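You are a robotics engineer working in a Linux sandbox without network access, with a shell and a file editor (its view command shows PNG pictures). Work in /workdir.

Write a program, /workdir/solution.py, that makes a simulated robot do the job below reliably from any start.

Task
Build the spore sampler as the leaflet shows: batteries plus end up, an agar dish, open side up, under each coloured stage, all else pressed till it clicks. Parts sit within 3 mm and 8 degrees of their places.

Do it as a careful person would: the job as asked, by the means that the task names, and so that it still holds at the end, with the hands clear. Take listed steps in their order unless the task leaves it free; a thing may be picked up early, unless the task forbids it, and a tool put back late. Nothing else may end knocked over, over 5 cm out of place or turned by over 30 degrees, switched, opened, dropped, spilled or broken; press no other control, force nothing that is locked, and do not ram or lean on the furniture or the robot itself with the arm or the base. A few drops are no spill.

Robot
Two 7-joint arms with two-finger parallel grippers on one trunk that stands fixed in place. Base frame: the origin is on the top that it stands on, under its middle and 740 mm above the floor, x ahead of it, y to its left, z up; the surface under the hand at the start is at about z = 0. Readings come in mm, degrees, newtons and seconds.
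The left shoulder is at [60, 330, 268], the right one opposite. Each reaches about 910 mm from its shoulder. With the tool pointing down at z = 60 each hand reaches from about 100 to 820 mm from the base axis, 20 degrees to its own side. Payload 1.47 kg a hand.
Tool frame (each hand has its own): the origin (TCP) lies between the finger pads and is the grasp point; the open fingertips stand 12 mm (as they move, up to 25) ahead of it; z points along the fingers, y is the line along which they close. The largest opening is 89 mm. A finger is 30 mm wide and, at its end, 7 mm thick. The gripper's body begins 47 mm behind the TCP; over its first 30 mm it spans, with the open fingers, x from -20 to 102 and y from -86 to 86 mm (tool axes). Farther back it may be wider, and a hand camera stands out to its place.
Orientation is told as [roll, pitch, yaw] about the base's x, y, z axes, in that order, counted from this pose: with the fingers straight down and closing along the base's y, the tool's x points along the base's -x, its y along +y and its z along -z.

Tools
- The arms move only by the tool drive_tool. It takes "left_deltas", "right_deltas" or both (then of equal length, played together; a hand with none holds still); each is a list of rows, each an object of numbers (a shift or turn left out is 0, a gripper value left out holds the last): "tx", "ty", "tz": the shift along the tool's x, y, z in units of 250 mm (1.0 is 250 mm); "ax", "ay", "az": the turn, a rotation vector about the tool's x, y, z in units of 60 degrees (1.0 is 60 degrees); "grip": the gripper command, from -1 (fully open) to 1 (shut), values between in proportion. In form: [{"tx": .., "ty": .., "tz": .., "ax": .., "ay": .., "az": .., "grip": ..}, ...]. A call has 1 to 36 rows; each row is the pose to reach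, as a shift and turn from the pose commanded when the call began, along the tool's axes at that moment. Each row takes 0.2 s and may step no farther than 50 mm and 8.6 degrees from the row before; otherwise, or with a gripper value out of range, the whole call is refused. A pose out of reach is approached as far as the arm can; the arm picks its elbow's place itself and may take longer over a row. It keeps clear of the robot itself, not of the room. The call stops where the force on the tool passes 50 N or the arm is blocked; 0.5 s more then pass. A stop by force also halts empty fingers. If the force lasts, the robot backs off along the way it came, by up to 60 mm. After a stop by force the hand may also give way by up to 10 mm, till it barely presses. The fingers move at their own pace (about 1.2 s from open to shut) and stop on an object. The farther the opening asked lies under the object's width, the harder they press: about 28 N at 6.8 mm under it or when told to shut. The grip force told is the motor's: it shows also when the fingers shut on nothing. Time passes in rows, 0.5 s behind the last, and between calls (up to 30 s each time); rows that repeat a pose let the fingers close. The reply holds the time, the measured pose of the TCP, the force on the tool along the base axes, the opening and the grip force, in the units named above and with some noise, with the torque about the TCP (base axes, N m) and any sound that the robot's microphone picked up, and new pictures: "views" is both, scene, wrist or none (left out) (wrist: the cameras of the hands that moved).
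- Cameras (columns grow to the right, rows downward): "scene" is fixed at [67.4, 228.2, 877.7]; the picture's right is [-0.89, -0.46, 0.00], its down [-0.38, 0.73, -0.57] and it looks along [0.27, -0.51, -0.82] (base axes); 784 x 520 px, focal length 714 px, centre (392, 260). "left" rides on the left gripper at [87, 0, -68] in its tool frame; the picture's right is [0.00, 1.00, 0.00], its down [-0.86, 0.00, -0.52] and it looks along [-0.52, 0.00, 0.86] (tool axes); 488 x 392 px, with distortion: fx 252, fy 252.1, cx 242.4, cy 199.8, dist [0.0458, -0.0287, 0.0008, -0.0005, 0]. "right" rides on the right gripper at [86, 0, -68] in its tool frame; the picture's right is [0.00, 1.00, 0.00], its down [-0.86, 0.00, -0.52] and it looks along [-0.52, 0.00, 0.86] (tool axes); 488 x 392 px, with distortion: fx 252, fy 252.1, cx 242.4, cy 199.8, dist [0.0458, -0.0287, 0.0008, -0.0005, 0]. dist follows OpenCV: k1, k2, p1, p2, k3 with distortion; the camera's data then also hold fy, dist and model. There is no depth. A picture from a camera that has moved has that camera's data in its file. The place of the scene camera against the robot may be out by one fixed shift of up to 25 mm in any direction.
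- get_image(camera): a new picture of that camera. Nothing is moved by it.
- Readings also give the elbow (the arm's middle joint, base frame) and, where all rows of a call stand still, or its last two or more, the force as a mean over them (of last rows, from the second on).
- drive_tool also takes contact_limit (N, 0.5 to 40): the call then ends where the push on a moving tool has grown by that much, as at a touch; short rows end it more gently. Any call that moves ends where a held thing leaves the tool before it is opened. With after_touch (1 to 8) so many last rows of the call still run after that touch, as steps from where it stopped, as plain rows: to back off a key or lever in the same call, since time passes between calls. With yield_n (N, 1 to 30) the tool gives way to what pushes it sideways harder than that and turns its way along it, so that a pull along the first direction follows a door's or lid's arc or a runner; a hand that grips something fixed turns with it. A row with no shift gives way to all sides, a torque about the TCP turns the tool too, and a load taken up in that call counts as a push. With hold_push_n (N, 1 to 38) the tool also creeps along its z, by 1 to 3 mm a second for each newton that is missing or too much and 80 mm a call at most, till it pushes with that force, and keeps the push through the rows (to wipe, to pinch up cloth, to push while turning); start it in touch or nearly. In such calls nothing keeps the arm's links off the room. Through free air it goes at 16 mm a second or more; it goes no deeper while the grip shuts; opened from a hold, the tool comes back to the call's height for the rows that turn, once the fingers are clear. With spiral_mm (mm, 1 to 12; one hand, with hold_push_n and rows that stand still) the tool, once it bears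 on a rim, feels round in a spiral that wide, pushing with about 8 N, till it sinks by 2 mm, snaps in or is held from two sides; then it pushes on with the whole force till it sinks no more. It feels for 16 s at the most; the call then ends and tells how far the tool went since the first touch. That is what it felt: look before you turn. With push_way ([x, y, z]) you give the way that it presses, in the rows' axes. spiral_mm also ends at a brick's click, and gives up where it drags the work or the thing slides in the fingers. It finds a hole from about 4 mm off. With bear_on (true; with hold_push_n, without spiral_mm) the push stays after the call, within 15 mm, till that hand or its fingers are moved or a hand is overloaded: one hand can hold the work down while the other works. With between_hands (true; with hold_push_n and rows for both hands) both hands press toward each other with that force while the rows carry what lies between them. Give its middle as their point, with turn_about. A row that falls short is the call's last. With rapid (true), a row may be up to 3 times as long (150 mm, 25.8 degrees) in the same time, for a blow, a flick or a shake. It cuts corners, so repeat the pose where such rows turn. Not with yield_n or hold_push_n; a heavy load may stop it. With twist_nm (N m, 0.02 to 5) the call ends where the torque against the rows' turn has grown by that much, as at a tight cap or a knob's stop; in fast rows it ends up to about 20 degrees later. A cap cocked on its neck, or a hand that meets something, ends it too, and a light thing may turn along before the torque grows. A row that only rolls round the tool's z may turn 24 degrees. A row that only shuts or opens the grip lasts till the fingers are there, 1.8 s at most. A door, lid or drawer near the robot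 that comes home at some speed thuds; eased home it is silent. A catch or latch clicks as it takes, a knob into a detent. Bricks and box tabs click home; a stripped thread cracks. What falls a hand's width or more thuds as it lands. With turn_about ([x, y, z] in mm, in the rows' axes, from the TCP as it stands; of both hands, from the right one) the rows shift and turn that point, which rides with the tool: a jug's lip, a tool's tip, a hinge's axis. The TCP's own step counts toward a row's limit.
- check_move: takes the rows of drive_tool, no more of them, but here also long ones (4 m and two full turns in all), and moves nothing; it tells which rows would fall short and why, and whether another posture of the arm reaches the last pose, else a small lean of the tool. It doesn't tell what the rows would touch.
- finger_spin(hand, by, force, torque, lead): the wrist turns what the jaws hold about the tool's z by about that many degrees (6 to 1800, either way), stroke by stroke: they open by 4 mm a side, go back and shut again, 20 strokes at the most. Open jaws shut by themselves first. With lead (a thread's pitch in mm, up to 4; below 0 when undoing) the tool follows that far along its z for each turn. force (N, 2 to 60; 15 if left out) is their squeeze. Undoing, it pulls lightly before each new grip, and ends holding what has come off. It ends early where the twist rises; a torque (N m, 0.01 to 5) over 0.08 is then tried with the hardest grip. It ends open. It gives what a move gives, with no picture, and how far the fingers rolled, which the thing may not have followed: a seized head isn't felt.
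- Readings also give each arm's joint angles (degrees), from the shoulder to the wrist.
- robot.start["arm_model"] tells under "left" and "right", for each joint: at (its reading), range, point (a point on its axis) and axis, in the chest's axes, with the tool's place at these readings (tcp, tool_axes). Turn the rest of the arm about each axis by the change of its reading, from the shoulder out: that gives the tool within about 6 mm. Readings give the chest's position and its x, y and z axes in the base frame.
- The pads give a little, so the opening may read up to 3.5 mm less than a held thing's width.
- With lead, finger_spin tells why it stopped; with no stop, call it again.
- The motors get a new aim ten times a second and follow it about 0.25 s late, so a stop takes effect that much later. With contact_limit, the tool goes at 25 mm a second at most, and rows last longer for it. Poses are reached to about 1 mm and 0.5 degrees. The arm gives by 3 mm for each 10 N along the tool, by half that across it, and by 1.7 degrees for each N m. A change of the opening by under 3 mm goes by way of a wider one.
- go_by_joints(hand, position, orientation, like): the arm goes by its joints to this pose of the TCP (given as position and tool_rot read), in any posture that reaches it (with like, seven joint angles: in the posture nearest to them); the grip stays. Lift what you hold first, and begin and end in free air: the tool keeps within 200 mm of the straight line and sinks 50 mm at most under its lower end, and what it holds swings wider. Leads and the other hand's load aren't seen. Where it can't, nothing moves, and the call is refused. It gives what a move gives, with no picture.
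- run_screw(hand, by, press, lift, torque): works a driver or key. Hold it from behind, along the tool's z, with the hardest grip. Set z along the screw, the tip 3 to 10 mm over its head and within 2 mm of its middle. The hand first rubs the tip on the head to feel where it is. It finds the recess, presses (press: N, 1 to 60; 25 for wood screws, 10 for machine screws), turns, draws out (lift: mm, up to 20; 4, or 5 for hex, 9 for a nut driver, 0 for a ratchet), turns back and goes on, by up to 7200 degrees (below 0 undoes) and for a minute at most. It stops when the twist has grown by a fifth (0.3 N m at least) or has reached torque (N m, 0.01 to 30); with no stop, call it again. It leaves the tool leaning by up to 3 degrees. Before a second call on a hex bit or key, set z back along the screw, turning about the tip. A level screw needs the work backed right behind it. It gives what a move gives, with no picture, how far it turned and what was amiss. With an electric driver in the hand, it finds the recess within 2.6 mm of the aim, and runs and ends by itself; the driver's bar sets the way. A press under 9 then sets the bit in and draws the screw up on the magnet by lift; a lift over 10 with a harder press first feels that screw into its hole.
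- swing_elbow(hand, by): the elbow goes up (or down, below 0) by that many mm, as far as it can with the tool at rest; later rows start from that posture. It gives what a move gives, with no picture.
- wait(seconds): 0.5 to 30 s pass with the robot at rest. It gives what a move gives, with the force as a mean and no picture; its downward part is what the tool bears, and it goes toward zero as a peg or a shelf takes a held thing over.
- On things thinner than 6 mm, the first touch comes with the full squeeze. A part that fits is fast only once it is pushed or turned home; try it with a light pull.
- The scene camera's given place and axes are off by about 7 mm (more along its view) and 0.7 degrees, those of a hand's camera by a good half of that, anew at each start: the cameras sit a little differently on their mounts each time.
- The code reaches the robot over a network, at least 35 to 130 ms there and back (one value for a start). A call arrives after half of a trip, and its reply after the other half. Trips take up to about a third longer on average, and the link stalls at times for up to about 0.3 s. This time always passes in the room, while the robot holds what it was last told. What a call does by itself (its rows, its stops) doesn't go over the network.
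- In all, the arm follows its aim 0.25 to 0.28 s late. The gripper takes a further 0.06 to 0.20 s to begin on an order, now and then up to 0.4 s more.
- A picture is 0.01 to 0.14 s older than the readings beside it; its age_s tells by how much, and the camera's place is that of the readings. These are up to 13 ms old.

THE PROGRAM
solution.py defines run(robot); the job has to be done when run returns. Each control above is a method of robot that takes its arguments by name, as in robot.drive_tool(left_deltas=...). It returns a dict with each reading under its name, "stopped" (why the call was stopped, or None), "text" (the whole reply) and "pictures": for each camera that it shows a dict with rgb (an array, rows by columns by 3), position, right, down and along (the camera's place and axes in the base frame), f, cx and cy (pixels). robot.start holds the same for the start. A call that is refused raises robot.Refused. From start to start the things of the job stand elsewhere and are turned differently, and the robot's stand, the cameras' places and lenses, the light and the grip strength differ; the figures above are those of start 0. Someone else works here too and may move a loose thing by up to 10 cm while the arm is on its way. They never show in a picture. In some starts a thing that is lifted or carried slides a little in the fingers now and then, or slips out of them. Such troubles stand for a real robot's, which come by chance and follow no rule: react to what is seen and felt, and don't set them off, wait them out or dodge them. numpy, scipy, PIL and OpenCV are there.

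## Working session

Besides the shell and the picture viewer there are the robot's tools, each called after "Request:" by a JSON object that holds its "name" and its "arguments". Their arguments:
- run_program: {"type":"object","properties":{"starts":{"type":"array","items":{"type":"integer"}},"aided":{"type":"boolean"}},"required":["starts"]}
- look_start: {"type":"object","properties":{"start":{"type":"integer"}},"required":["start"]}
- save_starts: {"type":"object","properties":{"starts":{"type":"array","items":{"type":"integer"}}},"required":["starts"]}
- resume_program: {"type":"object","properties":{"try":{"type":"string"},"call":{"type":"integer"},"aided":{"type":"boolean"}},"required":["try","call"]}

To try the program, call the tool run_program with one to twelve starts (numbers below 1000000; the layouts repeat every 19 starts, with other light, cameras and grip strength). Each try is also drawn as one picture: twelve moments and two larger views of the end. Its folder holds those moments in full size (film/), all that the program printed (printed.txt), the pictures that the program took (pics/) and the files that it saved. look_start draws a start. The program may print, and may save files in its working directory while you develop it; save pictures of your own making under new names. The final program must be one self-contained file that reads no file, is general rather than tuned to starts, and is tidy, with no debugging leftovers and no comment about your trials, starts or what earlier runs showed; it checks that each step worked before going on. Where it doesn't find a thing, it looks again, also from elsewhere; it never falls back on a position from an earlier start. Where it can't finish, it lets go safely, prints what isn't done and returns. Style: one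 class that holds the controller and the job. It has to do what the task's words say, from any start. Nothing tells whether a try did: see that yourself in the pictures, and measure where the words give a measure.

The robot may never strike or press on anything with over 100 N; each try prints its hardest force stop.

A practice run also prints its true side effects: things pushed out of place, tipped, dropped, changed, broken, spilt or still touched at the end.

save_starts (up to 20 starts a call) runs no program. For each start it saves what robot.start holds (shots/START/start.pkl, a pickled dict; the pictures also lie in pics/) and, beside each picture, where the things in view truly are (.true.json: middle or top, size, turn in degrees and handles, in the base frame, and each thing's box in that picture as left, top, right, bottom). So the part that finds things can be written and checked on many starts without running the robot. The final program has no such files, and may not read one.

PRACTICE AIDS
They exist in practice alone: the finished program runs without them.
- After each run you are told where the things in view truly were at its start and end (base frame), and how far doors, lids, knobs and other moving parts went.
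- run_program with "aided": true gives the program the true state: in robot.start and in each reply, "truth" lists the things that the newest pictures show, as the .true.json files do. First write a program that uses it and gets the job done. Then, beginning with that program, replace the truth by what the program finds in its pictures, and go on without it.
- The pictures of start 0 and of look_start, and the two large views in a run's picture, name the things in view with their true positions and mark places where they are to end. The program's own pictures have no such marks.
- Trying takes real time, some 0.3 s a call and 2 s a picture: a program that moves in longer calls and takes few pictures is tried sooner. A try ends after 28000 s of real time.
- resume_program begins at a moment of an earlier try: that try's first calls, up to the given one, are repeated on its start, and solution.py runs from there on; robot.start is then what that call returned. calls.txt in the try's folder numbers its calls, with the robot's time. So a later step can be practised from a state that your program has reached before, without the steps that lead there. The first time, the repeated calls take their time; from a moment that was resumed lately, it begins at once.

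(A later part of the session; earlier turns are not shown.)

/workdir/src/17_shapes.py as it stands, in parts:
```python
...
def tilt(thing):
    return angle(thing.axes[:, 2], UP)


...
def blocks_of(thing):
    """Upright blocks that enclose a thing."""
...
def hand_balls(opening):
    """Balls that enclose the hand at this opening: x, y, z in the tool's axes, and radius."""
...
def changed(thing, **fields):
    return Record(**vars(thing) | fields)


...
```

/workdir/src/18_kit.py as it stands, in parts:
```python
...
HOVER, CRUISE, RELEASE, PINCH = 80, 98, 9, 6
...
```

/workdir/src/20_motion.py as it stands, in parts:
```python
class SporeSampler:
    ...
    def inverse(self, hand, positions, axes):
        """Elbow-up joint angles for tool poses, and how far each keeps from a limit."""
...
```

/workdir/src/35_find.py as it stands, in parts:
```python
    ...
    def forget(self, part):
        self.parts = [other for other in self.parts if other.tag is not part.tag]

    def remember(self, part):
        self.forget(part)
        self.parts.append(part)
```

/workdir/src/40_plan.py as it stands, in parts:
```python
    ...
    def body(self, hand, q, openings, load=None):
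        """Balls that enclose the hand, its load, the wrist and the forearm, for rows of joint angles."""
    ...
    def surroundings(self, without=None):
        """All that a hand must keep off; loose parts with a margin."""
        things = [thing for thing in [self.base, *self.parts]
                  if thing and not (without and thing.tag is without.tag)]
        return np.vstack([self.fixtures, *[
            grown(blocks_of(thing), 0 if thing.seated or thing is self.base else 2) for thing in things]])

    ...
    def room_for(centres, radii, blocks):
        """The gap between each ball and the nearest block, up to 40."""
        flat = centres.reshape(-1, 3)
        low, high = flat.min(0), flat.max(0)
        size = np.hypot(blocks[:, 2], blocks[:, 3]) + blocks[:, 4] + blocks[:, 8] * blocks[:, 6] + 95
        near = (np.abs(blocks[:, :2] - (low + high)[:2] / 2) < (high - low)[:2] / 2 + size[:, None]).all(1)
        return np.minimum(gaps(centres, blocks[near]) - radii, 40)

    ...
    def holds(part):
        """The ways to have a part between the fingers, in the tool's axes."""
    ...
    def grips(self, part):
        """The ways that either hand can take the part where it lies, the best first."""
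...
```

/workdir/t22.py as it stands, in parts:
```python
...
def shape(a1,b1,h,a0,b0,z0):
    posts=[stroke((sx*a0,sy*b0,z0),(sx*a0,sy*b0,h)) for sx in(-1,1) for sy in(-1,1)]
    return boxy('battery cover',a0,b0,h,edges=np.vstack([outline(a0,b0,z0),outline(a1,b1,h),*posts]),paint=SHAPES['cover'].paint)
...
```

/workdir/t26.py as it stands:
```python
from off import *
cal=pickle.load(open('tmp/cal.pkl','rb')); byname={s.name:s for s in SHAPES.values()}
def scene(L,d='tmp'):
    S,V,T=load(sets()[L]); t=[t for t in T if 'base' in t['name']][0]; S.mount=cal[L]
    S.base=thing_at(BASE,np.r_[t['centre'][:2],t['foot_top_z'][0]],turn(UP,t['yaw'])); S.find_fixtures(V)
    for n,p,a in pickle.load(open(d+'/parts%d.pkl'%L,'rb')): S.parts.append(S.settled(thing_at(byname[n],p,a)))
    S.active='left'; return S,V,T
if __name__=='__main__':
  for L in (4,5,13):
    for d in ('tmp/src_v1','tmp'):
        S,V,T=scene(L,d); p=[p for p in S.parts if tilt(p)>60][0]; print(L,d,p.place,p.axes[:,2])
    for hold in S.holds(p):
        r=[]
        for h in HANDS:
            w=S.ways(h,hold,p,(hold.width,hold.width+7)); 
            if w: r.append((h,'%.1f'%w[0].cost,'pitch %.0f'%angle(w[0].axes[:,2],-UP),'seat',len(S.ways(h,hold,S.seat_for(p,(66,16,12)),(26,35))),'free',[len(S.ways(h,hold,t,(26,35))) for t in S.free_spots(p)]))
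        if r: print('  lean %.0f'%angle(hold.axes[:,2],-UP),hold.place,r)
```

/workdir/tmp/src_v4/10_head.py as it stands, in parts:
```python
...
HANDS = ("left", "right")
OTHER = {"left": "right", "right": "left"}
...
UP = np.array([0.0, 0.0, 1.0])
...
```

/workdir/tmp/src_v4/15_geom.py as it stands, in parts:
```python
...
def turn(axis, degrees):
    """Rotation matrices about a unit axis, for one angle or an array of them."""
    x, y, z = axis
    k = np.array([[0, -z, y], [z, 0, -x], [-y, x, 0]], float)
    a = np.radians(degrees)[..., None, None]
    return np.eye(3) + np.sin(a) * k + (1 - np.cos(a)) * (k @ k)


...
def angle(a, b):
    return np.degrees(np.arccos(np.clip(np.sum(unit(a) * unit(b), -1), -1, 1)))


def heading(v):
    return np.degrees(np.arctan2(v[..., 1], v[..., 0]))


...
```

```bash
cd /workdir && cat > t47.py <<'EOF'
from t26 import *
S=scene(4)[0]
b=[p for p in S.parts if p.shape.name=='battery']
p=[p for p in b if tilt(p)>45][0]; S.forget([p for p in b if p is not p][0]) if 0 else None
S.forget([q for q in b if q is not p][0])
print('orig',p.place,len(S.grips(p)),[(x.hand,round(x.cost,1),x.hold.width,x.opening,int(angle(x.way.axes[:,2],-UP))) for x in S.grips(p)[:5]], S.board.place)
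p=changed(p,axes=turn(UP,heading(p.axes[:,2]))@turn((0,1,0),91)); p.place=np.array([189.3,-296.6,12.6]); S.remember(p)
for hold in S.holds(p):
  for hand in HANDS:
    openings=(hold.width,hold.width+7); turns=np.arange(0,360,15)
    axes=p.axes@turn(UP,turns)@hold.axes.T; positions=p.place-axes@hold.place
    balls=np.vstack([hand_balls(o) for o in openings]); centres,radii=positions[:,None]+balls[:,:3]@axes.transpose(0,2,1),balls[:,3]
    room=(S.room_for(centres,radii,S.surroundings(p))-3*(radii>10)).min(1)
    floor=np.minimum(S.room_for(centres,radii,blocks_of(S.board)),centres[...,2]-radii).min(1)
    q,lim=S.inverse(hand,np.vstack([positions,positions+HOVER*UP]),np.vstack([axes,axes])); c,r=S.body(hand,q,openings[-1:])
    a1=S.room_for(c,r,S.parked[OTHER[hand]]).min(1).reshape(2,-1).min(0); a2=(S.room_for(c[:,-7:],r[-7:],S.surroundings(p)).min(1)-8).reshape(2,-1).min(0); lim=lim.reshape(2,-1).min(0)
    sc=np.min([room-.5,floor-.5,a1+3,a2+3,lim-1],0); sc[axes[:,2,2]>0]=-999; i=sc.argmax()
    if sc[i]>-14: print(hand,'w',hold.width,'lean %.0f'%angle(hold.axes[:,2],-UP),hold.place,'tool',axes[i][:,2],'room %.1f floor %.1f self %.1f arm %.1f lim %.0f'%(room[i],floor[i],a1[i],a2[i],lim[i]))
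EOF
python3 t47.py
```

```text
orig [ 189.98 -297.53   11.82] 0 [] [357.99  19.14  -0.  ]
right w 26 lean 30 [31.36  0.   61.59] tool [ 0.01  0.87 -0.48] room 28.5 floor -9.8 self 9.3 arm 32.0 lim -2
right w 26 lean 30 [17.36  0.   37.34] tool [ 0.01  0.87 -0.48] room 13.3 floor -9.3 self -10.0 arm 32.0 lim -3
right w 26 lean 30 [ 9.86  0.   41.67] tool [-0.12  0.88 -0.47] room 23.0 floor -5.9 self -0.7 arm 32.0 lim 16
right w 26 lean 45 [-21.49   0.    35.33] tool [ 0.01  0.72 -0.69] room 9.5 floor -11.2 self -14.3 arm 16.3 lim 8
right w 26 lean 45 [21.49  0.   35.33] tool [ 0.01  0.72 -0.69] room 9.5 floor -5.9 self -14.3 arm 16.3 lim 5
right w 26 lean 45 [-16.49   0.    40.33] tool [-0.17  0.72 -0.67] room 22.7 floor -4.4 self -1.4 arm 32.0 lim 14
right w 26 lean 45 [16.49  0.   40.33] tool [-0.17  0.72 -0.67] room 22.7 floor -4.1 self -1.4 arm 32.0 lim 14
right w 26 lean 45 [-14.49   0.    42.33] tool [-0.17  0.72 -0.67] room 23.4 floor -1.7 self -0.7 arm 32.0 lim 14
right w 26 lean 45 [14.49  0.   42.33] tool [-0.17  0.72 -0.67] room 23.4 floor -1.4 self -0.7 arm 32.0 lim 14
right w 26 lean 60 [-22.62   0.    35.65] tool [-0.22  0.52 -0.83] room 21.0 floor -2.4 self -3.1 arm 13.7 lim 7
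right w 26 lean 60 [22.62  0.   35.65] tool [-0.22  0.52 -0.83] room 21.0 floor -2.4 self -3.1 arm 13.7 lim 7
right w 26 lean 60 [-25.12   0.    31.32] tool [-0.22  0.52 -0.83] room 19.8 floor -7.2 self -4.9 arm 13.9 lim 6
right w 26 lean 60 [25.12  0.   31.32] tool [-0.22  0.52 -0.83] room 19.8 floor -7.2 self -4.9 arm 13.9 lim 6
right w 26 lean 70 [-26.69   0.    27.8 ] tool [-0.47  0.36 -0.81] room 37.0 floor -8.9 self 16.2 arm 32.0 lim 14
right w 26 lean 70 [26.69  0.   27.8 ] tool [-0.47  0.36 -0.81] room 37.0 floor -8.9 self 16.2 arm 32.0 lim 14
left w 26 lean 88 [-27.13   0.    21.45] tool [-0.5   0.06 -0.86] room 37.0 floor -3.4 self -9.3 arm 32.0 lim 2
right w 26 lean 88 [-27.13   0.    21.45] tool [-0.5   0.06 -0.86] room 37.0 floor -3.4 self 20.3 arm 32.0 lim 12
left w 26 lean 88 [27.13  0.   21.45] tool [-0.5   0.06 -0.86] room 37.0 floor -3.4 self -9.3 arm 32.0 lim 2
right w 26 lean 88 [27.13  0.   21.45] tool [-0.5   0.06 -0.86] room 37.0 floor -3.4 self 20.3 arm 32.0 lim 12
left w 49.8 lean 90 [  0.   -24.9   17.62] tool [-0.5   0.02 -0.87] room 31.7 floor -4.3 self 1.8 arm 32.0 lim 21
right w 49.8 lean 90 [  0.   -24.9   17.62] tool [-0.5   0.02 -0.87] room 31.7 floor -4.3 self 31.1 arm 32.0 lim 12
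right w 49.8 lean 90 [ 0.   24.9  17.62] tool [-0.5   0.02 -0.87] room 16.2 floor -4.3 self 4.1 arm 32.0 lim -5
left w 49.8 lean 90 [ -9.   -24.9   17.62] tool [-0.5   0.02 -0.87] room 24.8 floor -6.0 self 9.2 arm 32.0 lim 18
right w 49.8 lean 90 [ -9.   -24.9   17.62] tool [-0.5   0.02 -0.87] room 24.8 floor -6.0 self 38.4 arm 32.0 lim 13
right w 49.8 lean 90 [-9.   24.9  17.62] tool [-0.5   0.02 -0.87] room 8.4 floor -3.3 self -3.7 arm 31.2 lim -5
left w 49.8 lean 90 [  9.   -24.9   17.62] tool [-0.5   0.02 -0.87] room 37.0 floor -3.3 self -5.6 arm 32.0 lim 23
right w 49.8 lean 90 [  9.   -24.9   17.62] tool [-0.71  0.02 -0.71] room 26.0 floor -2.8 self 26.5 arm 29.3 lim 24
right w 49.8 lean 90 [ 9.   24.9  17.62] tool [-0.5   0.02 -0.87] room 24.0 floor -6.0 self 11.9 arm 32.0 lim -5
```

View /workdir/runs/029_start61/film.png

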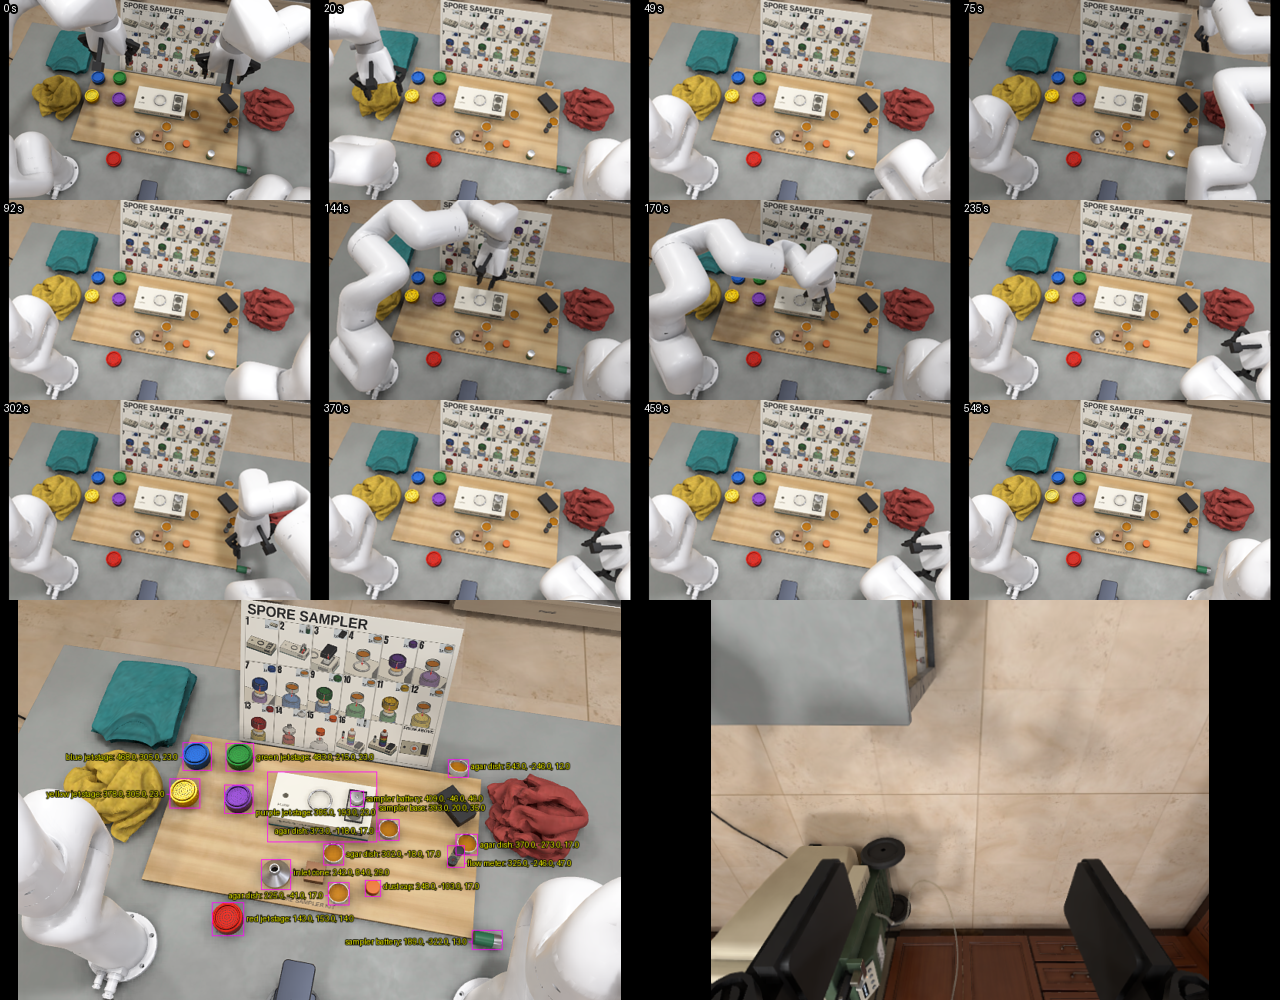

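```bash
cd /workdir && for r in 50 51 52 53 54 55 56 57 59 60; do echo "== $r"; awk '/install cap/{f=1} f' runs/029_start$r/log.txt | awk '/home dust cap/{print p; next} /press/{p=$0} /X give/{printf "%s ", $5}' | sed 's/^\([0-9.]*\) *[0-9]* [0-9]*s *press/\1/; s/  */ /g' | cut -c1-250; done
```

```text
== 50
883 13 r338 b10 2.5(-0.1,-0.2)1(-0.5,-0.8) 2.4(0.2,-0.2)2(-1.5,0.1) 2.3(0.2,0.2)4(-1.3,-1.7) 2.3(0.0,0.1)6(-0.8,-0.6) 2.1(0.1,0.1)8(-0.5,-0.8) 1.3(0.2,-0.2)9(-1.2,-1.4)*snap+pop 1.3(0.4,-0.3)11(-1.3,-1.3) 1.2(0.2,-0.0)12(-2.3,-1.5)*pop 1.1(0.1,-0.4)1
0.22 11 r337 b10 4.7(-0.2,0.1)1(1.3,-0.9) 1.3(-0.2,0.1)3(0.6,-0.7) 1.3(-0.3,-0.2)5(0.6,-0.0) 1.1(-0.8,0.0)5(1.5,-1.1)*pop 1.1(-0.8,0.0)6(0.2,-0.3) 1.0(-0.6,0.1)10(1.1,0.8) 1.0(-0.7,-0.2)12(-0.2,0.0) 1.0(-0.7,-0.2)11(0.6,-0.5) un 2
0.08 11 r338 b10 1.4(0.0,0.0)2(1.0,0.4) 1.3(0.2,0.1)3(0.2,1.1) 1.3(0.2,0.5)6(-0.7,-1.2) 1.2(0.3,-0.0)8(-1.0,0.4) 1.2(0.2,0.1)9(-1.2,-0.7) 1.1(0.3,0.1)10(-1.1,-0.2)*pop 0.8(0.3,0.0)12(-2.4,-0.1)*pop+pop 0.9(0.5,0.1)13(-1.1,-0.3) 5.6(-0.3,0.0)-1(1.2,-0
0.15 11 r339 b9 1.3(-0.1,0.1)2(0.0,1.2) 1.2(0.0,0.2)3(0.7,1.0) 1.2(-0.2,-0.3)4(0.3,1.7) 1.1(-0.2,0.2)7(0.6,0.5) 1.0(-0.3,0.0)8(-0.1,0.9) 1.0(-0.2,0.1)10(0.3,0.8) 1.0(0.0,0.2)11(-1.5,0.7) 0.9(0.0,0.2)12(-0.8,1.1) 5.3(-0.1,-0.3)-0(1.3,-0.1)*pop un 2
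== 51
642 13 r532 b-43 2.0(0.4,-0.1)1(1.2,1.2) 1.9(-0.1,-0.1)3(0.8,1.4) 1.9(-0.1,-0.1)4(1.4,0.5) 1.8(0.1,-0.1)6(1.9,1.2) 1.7(0.4,-0.1)6(0.1,0.8) 1.5(-0.1,0.0)10(0.6,0.7) 0.1(-0.4,-0.1)9(2.4,0.8)*snap+pop+pop+pop 0.2(0.1,-0.1)10(0.2,0.4)*snap+snap 0.2(-0.0,
0.22 11 r531 b-43 3.1(0.1,-0.4)1(-0.2,0.2) 1.0(-0.2,-0.6)3(-0.3,-0.9) 0.9(-0.5,-0.5)4(0.6,-0.8) 0.8(-0.7,-0.5)5(0.4,0.3) 0.8(-0.7,-0.5)6(1.1,-0.2) 0.7(-0.5,-0.5)7(-1.7,-0.6) 0.8(-0.6,-0.0)8(-0.3,0.2) 0.7(-0.4,-0.1)11(-1.2,-0.4) 0.7(-0.4,0.0)11(-0.6,0
0.08 11 r532 b-43 1.0(0.1,-0.1)2(-0.2,0.2) 0.8(0.3,-0.0)4(-1.1,0.5) 0.8(-0.1,-0.1)5(-0.3,0.2) 0.7(0.1,-0.0)7(-0.9,1.1) 0.7(0.2,-0.1)8(-1.1,-0.0) 0.7(0.3,-0.0)9(-0.9,-0.3) 0.3(0.4,-0.0)11(-2.6,0.0)*pop+pop+pop 0.2(0.6,-0.0)12(-2.7,0.3) 0.3(0.6,-0.1)14
0.15 11 r531 b-43 3.8(0.3,-0.3)1(1.0,0.1) 0.9(0.4,-0.2)2(0.7,0.1) 0.8(-0.0,-0.1)4(1.9,-0.3) 0.7(-0.1,-0.1)5(1.7,0.5) 0.7(-0.1,-0.1)7(1.7,0.6) 0.7(-0.0,-0.1)8(0.2,0.6) 0.8(-0.1,-0.5)9(0.7,0.4) 0.8(-0.5,-0.5)11(1.5,0.4) 0.8(-0.5,-0.5)12(1.0,-0.2) 0.8(-
== 52
734 7 r523 b-51 4.9(0.2,0.4)3(0.1,-0.5) 4.8(-0.0,0.1)5(0.1,-0.8) 4.7(0.1,0.1)6(1.0,-0.3) 4.6(-0.2,0.4)7(-0.1,-1.4) 4.5(0.2,0.2)8(-0.5,-1.3) 4.5(0.3,0.3)8(-0.9,-1.1) 8.6(-0.4,0.2)-0(-0.1,0.6)*snap un 0
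0.22 11 r420 b38 1.9(0.2,0.1)2(-0.7,0.3) 1.9(-0.4,0.2)4(-0.4,-0.3) 1.8(-0.2,0.2)5(0.0,-0.3) 1.8(-0.4,0.2)7(-0.7,-0.3) 1.8(-0.2,0.2)8(-0.5,0.5) 1.7(0.0,0.2)10(-0.7,-1.5) 1.7(-0.4,0.2)11(1.0,0.1) 1.7(-0.4,0.2)12(-0.6,-0.4) 5.6(0.1,0.2)-0(0.3,0.1)*pop u
0.08 11 r420 b38 1.8(0.4,-0.3)3(-1.3,-0.1)*pop 1.8(0.1,0.3)2(1.1,0.1) 1.4(0.4,0.5)4(-0.4,-0.2) 1.3(0.2,0.5)7(-0.3,-0.1) 1.3(0.2,0.5)7(0.2,-0.9) 1.3(0.4,0.5)10(-1.3,-0.2) 1.2(0.6,0.4)12(-1.9,-0.4) 1.2(0.6,0.4)13(-2.1,-0.4) un 2
0.15 11 r420 b38 1.9(0.2,-0.1)2(-0.3,1.0) 1.9(-0.4,-0.1)2(0.3,0.1) 1.8(0.2,-0.1)6(-0.2,0.6) 1.8(0.2,-0.1)7(-0.6,0.1) 1.8(0.2,-0.2)8(-1.4,0.5) 1.7(0.4,-0.1)10(-1.4,-0.4) 1.7(-0.1,-0.1)11(0.4,0.1) 1.2(0.1,-0.2)14(-1.5,0.2)*pop+pop+pop+pop 1.5(0.2,-0.2)
== 53
652 7 r565 b-54 2.2(0.2,-0.0)3(-1.0,1.6) 2.1(-0.0,-0.4)5(-0.7,0.7) 2.1(-0.3,-0.1)6(-0.9,0.8) 2.0(-0.2,-0.2)6(-1.1,1.4) 1.9(-0.1,-0.0)7(-0.9,0.1) 1.9(-0.1,-0.0)8(-1.0,0.2) 6.2(-0.3,-0.3)1(-1.8,0.9)*snap un 0
0.22 11 r390 b32 2.0(0.2,-0.0)2(1.5,0.2) 1.9(-0.3,0.1)3(2.6,-0.0) 1.8(-0.2,-0.3)6(2.2,0.7) 1.8(-0.3,0.1)7(1.2,0.2) 1.7(-0.2,0.1)8(1.8,-1.3) 1.7(-0.4,-0.1)9(0.9,0.4) 1.7(-0.3,-0.3)11(1.0,-0.0) 1.7(-0.3,-0.3)12(1.0,1.0) 5.7(-0.2,-0.2)0(1.0,-0.4)*pop un
0.08 11 r389 b32 2.5(0.1,0.3)2(0.9,-0.5) 2.5(0.2,0.3)2(-0.1,-0.5) 2.4(0.3,0.4)4(0.2,-1.0) 2.4(0.2,-0.0)5(0.7,-0.6) 2.3(0.4,0.2)8(-0.4,-1.3) 2.3(0.3,0.3)9(-0.3,-0.2) 2.2(0.4,0.5)10(-0.3,-1.0) 1.8(0.2,0.3)11(-1.2,-0.6)*pop+pop+pop 1.8(0.3,0.3)13(-1.9,-
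0.15 11 r389 b32 2.3(-0.1,0.1)1(0.4,-2.2) 2.1(0.3,-0.1)4(-0.3,-1.6) 2.4(-0.3,0.2)5(0.8,-1.6) 2.3(-0.2,0.3)8(-0.3,-2.4) 2.3(-0.0,0.4)9(-0.6,-1.4) 2.2(0.1,0.4)11(-0.6,-1.2) 2.2(0.1,0.1)13(-0.5,-1.1) 2.2(0.1,0.1)12(-1.5,-0.9) 6.0(-0.6,-0.2)0(-0.1,-0.7)*
== 54
545 7 r351 b18 2.8(0.5,0.3)1(1.0,-0.8) 2.8(-0.0,0.2)3(2.3,-0.3) 2.7(-0.1,0.0)5(2.1,-0.1) 2.6(-0.0,-0.1)6(1.4,-0.1) 2.5(0.3,-0.1)9(1.6,-0.4) 2.5(0.4,-0.1)9(0.9,0.0) 6.5(0.2,0.4)0(0.6,-0.7)*pop+snap un 1
0.22 11 r352 b18 3.9(0.1,-0.0)1(0.4,-0.0) 2.9(0.6,-0.1)3(-0.3,1.1) 2.9(0.2,-0.2)4(1.0,1.1) 2.8(0.3,-0.1)7(-0.5,-0.2) 2.7(-0.3,0.1)8(0.6,0.1) 2.7(-0.3,0.1)9(1.7,0.3) 2.6(-0.3,-0.2)12(0.4,1.2) 2.6(-0.4,-0.2)12(0.2,1.0) 5.2(0.2,-0.4)1(0.5,1.2)*pop un 2
0.08 11 r351 b18 2.7(0.4,-0.2)3(-0.0,0.2) 2.7(0.3,0.1)4(0.4,-0.5) 2.6(0.4,-0.0)7(-0.4,-0.9) 2.6(0.3,-0.2)7(-0.5,-0.8) 2.5(0.3,-0.3)8(0.0,-0.3) 2.5(0.5,-0.4)11(-0.6,1.4) 2.5(0.7,-0.1)12(-1.7,1.3) 2.5(0.7,-0.1)12(-2.1,1.0) 5.4(-0.5,-0.2)-0(-0.4,0.5)*po
0.15 11 r352 b18 2.7(-0.1,0.0)2(0.1,-0.6) 2.6(0.1,0.1)3(-0.2,-0.8) 2.6(-0.3,-0.0)5(-0.3,-0.1) 2.4(0.1,-0.0)6(-1.1,0.5)*pop+pop 2.4(0.2,0.0)8(-1.0,0.9)*snap 2.3(0.3,0.1)9(-1.7,1.2)*pop 2.2(0.5,0.3)13(-2.8,-0.1)*pop 2.3(0.7,0.3)14(-2.9,0.5) 4.9(-0.4,-0
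== 55
609 7 r386 b33 4.5(0.3,-0.1)1(-0.0,-0.6) 4.4(-0.1,-0.4)3(0.2,0.7) 4.2(0.0,-0.1)5(0.4,0.2) 4.1(-0.1,-0.5)7(0.3,1.2) 3.8(0.3,-0.5)9(-1.3,-0.7) 3.8(0.3,-0.4)9(0.3,0.1) 8.2(-0.2,-0.3)0(0.8,-0.0)*snap un 0
0.22 11 r390 b31 2.1(-0.0,-0.4)3(0.6,0.7) 2.1(-0.2,-0.3)5(0.8,0.7) 2.0(-0.3,-0.4)6(1.0,0.7) 2.0(-0.2,-0.5)7(-0.2,0.7) 1.9(0.0,-0.5)10(-0.6,1.2) 1.9(-0.2,-0.3)10(-0.2,0.5) 1.8(-0.5,-0.5)12(-0.1,0.6) 1.8(-0.5,-0.5)12(0.2,0.7) 5.8(-0.1,-1.1)-0(0.1,0.5)*
0.08 11 r390 b32 2.2(0.5,-0.1)3(0.0,-0.5) 2.2(0.4,0.2)5(1.0,-0.1) 2.2(0.2,-0.0)6(0.5,0.2) 2.1(0.5,0.3)7(-0.5,-0.5) 2.0(0.6,-0.0)10(-0.7,0.1)*pop 1.7(0.5,-0.1)11(-1.3,0.6)*pop+pop 1.7(0.8,-0.2)12(-2.5,1.9) 1.7(0.8,-0.2)14(-2.2,0.6)*pop 5.7(-0.1,0.2)-1
0.15 11 r390 b32 1.9(0.0,0.0)3(0.7,-0.8) 1.8(0.1,0.0)5(0.4,-0.1) 1.8(-0.3,-0.2)6(1.3,-0.7) 1.7(-0.1,0.2)7(0.3,-0.7) 1.7(-0.1,-0.0)8(0.3,-0.7) 1.6(0.0,-0.1)11(0.3,-0.9) 1.6(-0.1,0.1)12(-0.2,-0.7) 1.6(-0.1,0.1)12(-0.1,-0.7) 5.7(-0.3,-0.2)-0(1.0,0.1)*po
== 56
604 13 r523 b-51 2.2(0.6,0.3)1(-0.6,-2.0) 2.3(0.5,-0.0)3(-1.1,-0.9) 2.2(-0.1,-0.1)6(1.4,-1.5) 2.2(-0.1,-0.1)6(0.8,-1.3) 2.0(0.2,-0.1)9(-0.4,-1.1) 1.7(-0.2,0.1)9(0.5,-1.1) 1.7(-0.2,0.0)9(1.6,-2.3) 0.6(-0.0,-0.2)9(0.6,-0.8)*snap+pop+pop 0.7(-0.3,-0.2)1
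0.22 11 r420 b38 1.0(0.2,0.1)2(1.7,0.2) 0.9(-0.3,-0.0)3(1.4,1.7) 0.9(-0.2,0.3)5(0.7,0.2) 0.8(-0.2,0.0)6(1.6,0.9) 0.8(-0.1,-0.1)8(0.0,0.5) 0.7(-0.3,0.1)9(0.9,1.0) 0.7(-0.3,0.1)11(0.7,-0.7) 0.7(-0.2,0.1)12(-0.0,-0.2) 0.7(-0.1,0.2)12(0.2,0.3) 6.1(-0.3,0
0.08 11 r420 b37 1.0(-0.3,-0.0)1(-0.1,-1.2) 0.9(-0.1,-0.0)4(-0.5,-0.6) 0.9(0.0,0.0)4(-0.5,0.0) 0.8(-0.1,0.2)7(-0.8,-1.3) 0.8(-0.3,-0.2)7(-0.2,-0.7) 0.8(0.1,0.1)11(-1.2,-0.7) 0.5(0.0,-0.1)11(-1.0,0.0)*pop+pop 0.6(0.2,-0.1)11(-1.5,-0.1)*snap un 2
0.15 11 r421 b37 5.1(-0.2,0.2)1(0.4,1.3) 1.1(-0.2,0.2)2(1.2,0.4) 1.0(-0.0,0.1)4(-0.5,0.4) 1.0(-0.4,-0.1)6(1.5,-0.3) 0.7(-0.1,-0.0)7(0.7,0.4)*pop+pop 0.8(-0.1,-0.1)9(-0.4,1.3)*snap 0.7(0.2,0.1)9(-0.9,1.1)*pop 0.8(-0.0,0.3)12(0.5,1.1)*snap 0.8(-0.0,0.3
== 57
609 13 r365 b13 2.1(0.2,-0.3)2(-0.6,-1.0) 2.0(-0.1,0.0)4(-0.3,-1.8) 1.9(-0.1,0.1)5(0.6,-1.1) 1.8(-0.2,-0.3)7(1.3,-1.2) 1.7(0.1,-0.0)8(-0.7,-1.2) 0.8(0.3,-0.3)9(0.5,-0.9)*snap 6.5(0.1,0.2)1(-0.1,-0.9)*pop un 1
0.22 11 r364 b12 0.8(0.4,-0.2)2(-0.2,-1.2) 0.7(0.1,0.1)4(-0.3,-1.7) 0.7(0.0,0.2)6(-0.7,-1.1) 0.6(-0.0,-0.2)7(-0.2,-1.1) 0.6(-0.7,-0.2)9(-0.0,-0.2) 0.6(-0.8,-0.1)9(1.1,-1.5) 0.5(-0.7,-0.1)12(0.3,-1.0) 0.5(-0.7,-0.1)13(-0.8,-0.7) un 1
0.08 11 r366 b13 0.8(0.1,-0.3)3(1.5,-0.7) 0.7(0.3,-0.3)5(-0.7,0.1) 0.7(-0.0,-0.1)5(0.3,-1.5) 0.6(0.2,0.1)8(-0.3,-1.5) 0.5(0.3,0.1)10(-1.4,-0.5)*pop 0.4(0.5,-0.1)13(-2.2,-2.0)*pop+snap 0.3(0.4,0.0)11(-1.3,-1.9)*pop un 3
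0.15 11 r363 b12 1.1(0.2,-0.0)2(-1.1,-1.8) 0.8(0.1,0.3)5(-0.1,-1.2) 0.8(-0.2,-0.1)6(0.7,-1.1) 0.7(0.1,0.3)8(-0.5,-1.8) 0.7(0.1,-0.0)9(-0.6,-0.4) 0.7(-0.2,0.0)10(-0.8,-0.5) 0.6(0.1,-0.0)12(-1.3,-0.4) 0.6(0.0,0.0)12(-1.1,-1.1) 4.6(-0.7,-0.4)0(-0.4,-1.4
== 59
628 7 r419 b38 2.1(0.5,0.9)1(-0.5,0.3) 2.0(0.5,0.5)4(-0.9,0.8) 1.9(0.4,0.6)5(-0.2,0.5) 1.8(0.5,0.9)7(-0.4,0.6) 1.7(0.6,0.5)8(-0.7,-0.4) 1.7(0.6,0.5)8(-1.8,1.5) 6.2(-0.1,0.6)0(-1.1,0.2)*snap un 0
0.22 11 r419 b38 2.1(-0.2,0.1)2(0.4,-0.8) 2.0(-0.5,0.2)4(1.2,-0.3) 1.9(-0.4,0.3)6(1.7,-0.4) 1.9(-0.5,-0.1)7(0.7,1.0) 1.8(-0.7,0.3)8(1.5,0.2) 1.8(-0.3,-0.1)10(-0.6,1.6) 1.7(-0.4,0.1)11(-0.2,0.4) 1.7(-0.3,-0.1)13(-0.2,-0.5) 1.7(-0.3,-0.1)13(-0.4,0.9) 6
0.08 11 r418 b38 2.2(-0.2,-0.2)2(0.2,-0.1) 2.2(-0.0,-0.2)4(-0.3,-0.1) 2.1(-0.0,0.1)5(0.6,0.0) 2.1(0.0,0.2)7(-0.7,0.6) 2.0(0.3,0.3)8(-0.7,0.2) 1.9(0.4,-0.1)9(-1.0,0.7)*pop 1.5(0.6,0.0)12(-2.5,1.5)*pop+pop 1.6(0.8,0.2)11(-2.1,1.2) 7.3(-0.3,0.1)0(0.6,0.
== 60
827 7 r453 b-43 1.8(0.3,-0.0)3(-0.6,-1.1) 1.7(-0.1,-0.1)3(0.4,0.6) 1.6(0.4,-0.1)6(-0.4,-0.3) 1.5(0.1,-0.1)7(0.3,0.7) 1.5(0.1,-0.1)8(0.8,0.0) 5.9(-0.1,0.1)-0(-0.0,-0.3)*snap un 0
0.22 11 r453 b-43 2.0(0.1,-0.1)1(0.6,1.2) 1.9(-0.4,-0.2)4(0.4,0.6) 1.8(-0.4,-0.2)5(0.9,-0.3) 1.8(-0.4,0.1)7(0.5,-0.1) 1.7(-0.6,-0.2)8(2.2,2.2) 1.7(-0.8,0.1)9(1.4,-0.3) 1.7(-0.6,-0.2)11(0.4,0.2) 1.6(-0.5,0.1)12(-0.4,0.7) 1.6(-0.5,0.1)13(0.5,0.7) 6.0(-
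0.08 11 r453 b-43 3.4(-0.2,-0.2)1(0.3,0.8) 1.8(0.0,0.0)2(0.5,0.2) 1.7(-0.1,-0.1)4(-0.1,0.3) 1.6(0.1,-0.1)5(-0.6,0.2) 1.6(0.3,-0.2)9(-0.8,-0.2) 1.6(0.2,-0.2)8(-0.0,-0.6) 1.6(0.3,-0.2)10(-0.1,0.1) 1.3(0.5,-0.1)12(-1.6,-0.1)*pop+pop+pop 1.2(0.6,-0.1)12(
0.15 11 r453 b-43 1.8(0.2,0.3)4(-0.5,0.2) 1.8(0.1,0.4)4(-0.9,0.3) 1.7(0.1,0.4)7(-0.6,1.9) 1.7(0.2,0.3)8(-1.2,0.6) 1.7(0.0,0.3)10(-0.6,0.4) 1.6(0.1,0.2)11(-1.5,0.5) 1.6(0.2,0.2)11(-0.6,0.7) 1.6(0.2,0.2)12(-1.0,1.2) un 1
```

```bash
cd /workdir && for r in 50 51 56 57; do awk '/install cap/{f=1} f' runs/029_start$r/log.txt | grep " press " | head -2 | sed 's/^[0-9]* [0-9]*s *press//; s/  */ /g; s/(\([-0-9.]*\),[-0-9.]*)/(\1)/g' | cut -c1-330; done; echo; for r in 50 51 52 53 54 55 56 57 59 60; do echo "== $r"; awk '/END t/{exit} /== install/{k=$5} /EV .*pop/{n=gsub(/pop/,"pop"); printf "%s@%s:%s*%d ", k,$1,"pop",n} /pushed/{printf "[%s un%s] ", $4, $NF}' runs/029_start$r/log.txt; echo; done
```

```text
 7 r338 b10 4.1(0.0)2(0.7) 3.0(-0.1)1(1.0) 2.6(0.1)2(1.3) 2.4(-0.3)5(0.7) 2.3(-0.3)7(1.3) 2.3(-0.3)8(0.8) un 1
 13 r338 b10 2.5(-0.1)1(-0.5) 2.4(0.2)2(-1.5) 2.3(0.2)4(-1.3) 2.3(0.0)6(-0.8) 2.1(0.1)8(-0.5) 1.3(0.2)9(-1.2)*snap+pop 1.3(0.4)11(-1.3) 1.2(0.2)12(-2.3)*pop 1.1(0.1)14(-2.5) 1.2(0.2)14(-1.4)*snap un 1
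 7 r532 b-43 2.3(0.1)1(-1.1) 2.1(0.3)2(0.3) 2.0(-0.1)5(-0.4) 1.9(-0.1)6(-0.6) 1.8(-0.1)6(-0.5) 1.6(0.1)8(-1.7) 1.6(0.2)9(-0.3) un 1
 13 r532 b-43 2.0(0.4)1(1.2) 1.9(-0.1)3(0.8) 1.9(-0.1)4(1.4) 1.8(0.1)6(1.9) 1.7(0.4)6(0.1) 1.5(-0.1)10(0.6) 0.1(-0.4)9(2.4)*snap+pop+pop+pop 0.2(0.1)10(0.2)*snap+snap 0.2(-0.0)12(0.7) 0.2(0.1)14(-0.2) 0.2(0.1)14(-0.1) 4.5(-0.4)0(1.9)*pop un 2
 7 r524 b-51 2.4(0.1)2(0.5) 2.2(0.2)3(0.5) 2.1(-0.2)4(0.7) 2.0(0.2)6(0.5) 2.0(-0.1)7(0.8) 1.9(-0.2)8(1.2) 1.9(-0.3)9(1.8) un 1
 13 r523 b-51 2.2(0.6)1(-0.6) 2.3(0.5)3(-1.1) 2.2(-0.1)6(1.4) 2.2(-0.1)6(0.8) 2.0(0.2)9(-0.4) 1.7(-0.2)9(0.5) 1.7(-0.2)9(1.6) 0.6(-0.0)9(0.6)*snap+pop+pop 0.7(-0.3)11(-0.3)*snap 0.6(0.0)14(-0.5) 0.6(0.0)14(-0.4) 4.4(-0.2)1(-1.0)*pop un 2
 7 r365 b13 2.0(-0.1)3(-0.2) 1.9(-0.5)5(0.0) 1.8(-0.6)5(0.8) 1.7(-0.5)8(0.8) 1.7(-0.5)7(0.0) un 1
 13 r365 b13 2.1(0.2)2(-0.6) 2.0(-0.1)4(-0.3) 1.9(-0.1)5(0.6) 1.8(-0.2)7(1.3) 1.7(0.1)8(-0.7) 0.8(0.3)9(0.5)*snap 6.5(0.1)1(-0.1)*pop un 1

== 50
dish@584:pop*1 [purple un1] [blue un1] [purple un1] [green un1] [blue un1] [purple un0] cap@878:pop*1 cap@880:pop*1 [purple un0] 
== 51
cap@637:pop*3 cap@642:pop*1 [purple un1] [blue un0] 
== 52
yellow@478:pop*1 yellow@483:pop*2 [purple un1] yellow@508:pop*1 [blue un1] yellow@522:pop*2 [purple un1] [yellow un1] [green un0] 
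== 53
cone@593:pop*1 [purple un0] 
== 54
cap@545:pop*1 [purple un0] 
== 55

== 56
cap@600:pop*2 cap@604:pop*1 [purple un0] 
== 57
cap@609:pop*1 [purple un0] 
== 59
dish@445:pop*1 [purple un0] 
== 60
dish@468:pop*1 dish@481:pop*2 [purple un1] dish@508:pop*1 dish@510:pop*1 [blue un1] dish@515:pop*2 [purple un2] dish@540:pop*1 dish@547:pop*1 dish@550:pop*1 [yellow un2] [green un1] dish@581:pop*1 [blue un1] dish@585:pop*2 [purple un1] dish@613:pop*1 [battery un1] dish@642:pop*1 dish@653:pop*1 [yellow un2] dish@675:pop*1 dish@678:pop*2 [green un2] [blue un1] [purple un0] 
```

```bash
cd /workdir; ls; cat build.sh; wc -l src/*.py
```

```text
__pycache__
ba0.py
build.sh
dev_collect.py
dev_tail.py
dims.py
e1.py
e2.py
e3.py
e4.py
e5.py
ev.sh
exp2_tail.py
exp3_tail.py
exp_tail.py
fitbase.py
lg.sh
lib0.py
mkres.py
mock.py
mont.py
off.py
pics
rl.py
runs
shots
solution.py
src
start0
sub.py
t1.py
t10.py
t11.py
t12.py
t13.py
t14.py
t15.py
t16.py
t17.py
t18.py
t2.py
t20.py
t21.py
t22.py
t23.py
t24.py
t25.py
t26.py
t27.py
t3.py
t30.py
t31.py
t32.py
t33.py
t34.py
t35.py
t36.py
t37.py
t38.py
t4.py
t40.py
t41.py
t42.py
t43.py
t44.py
t45.py
t46.py
t47.py
t5.py
t6.py
t7.py
t8.py
t9.py
tmp
tools_mont.py
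vis0.py
x1.py
x2.py
x3.py
x4.py
#!/bin/sh
cd /workdir
if [ "$1" = final ]; then cat src/*.py > solution.py; else cat src/*.py dev_tail.py > solution.py; fi
python3 -m py_compile solution.py && wc -l solution.py
   29 src/10_head.py
   73 src/15_geom.py
  142 src/17_shapes.py
   84 src/18_kit.py
  156 src/20_motion.py
  180 src/30_vision.py
  218 src/35_find.py
  169 src/40_plan.py
  206 src/50_look.py
  331 src/60_job.py
 1588 total
```

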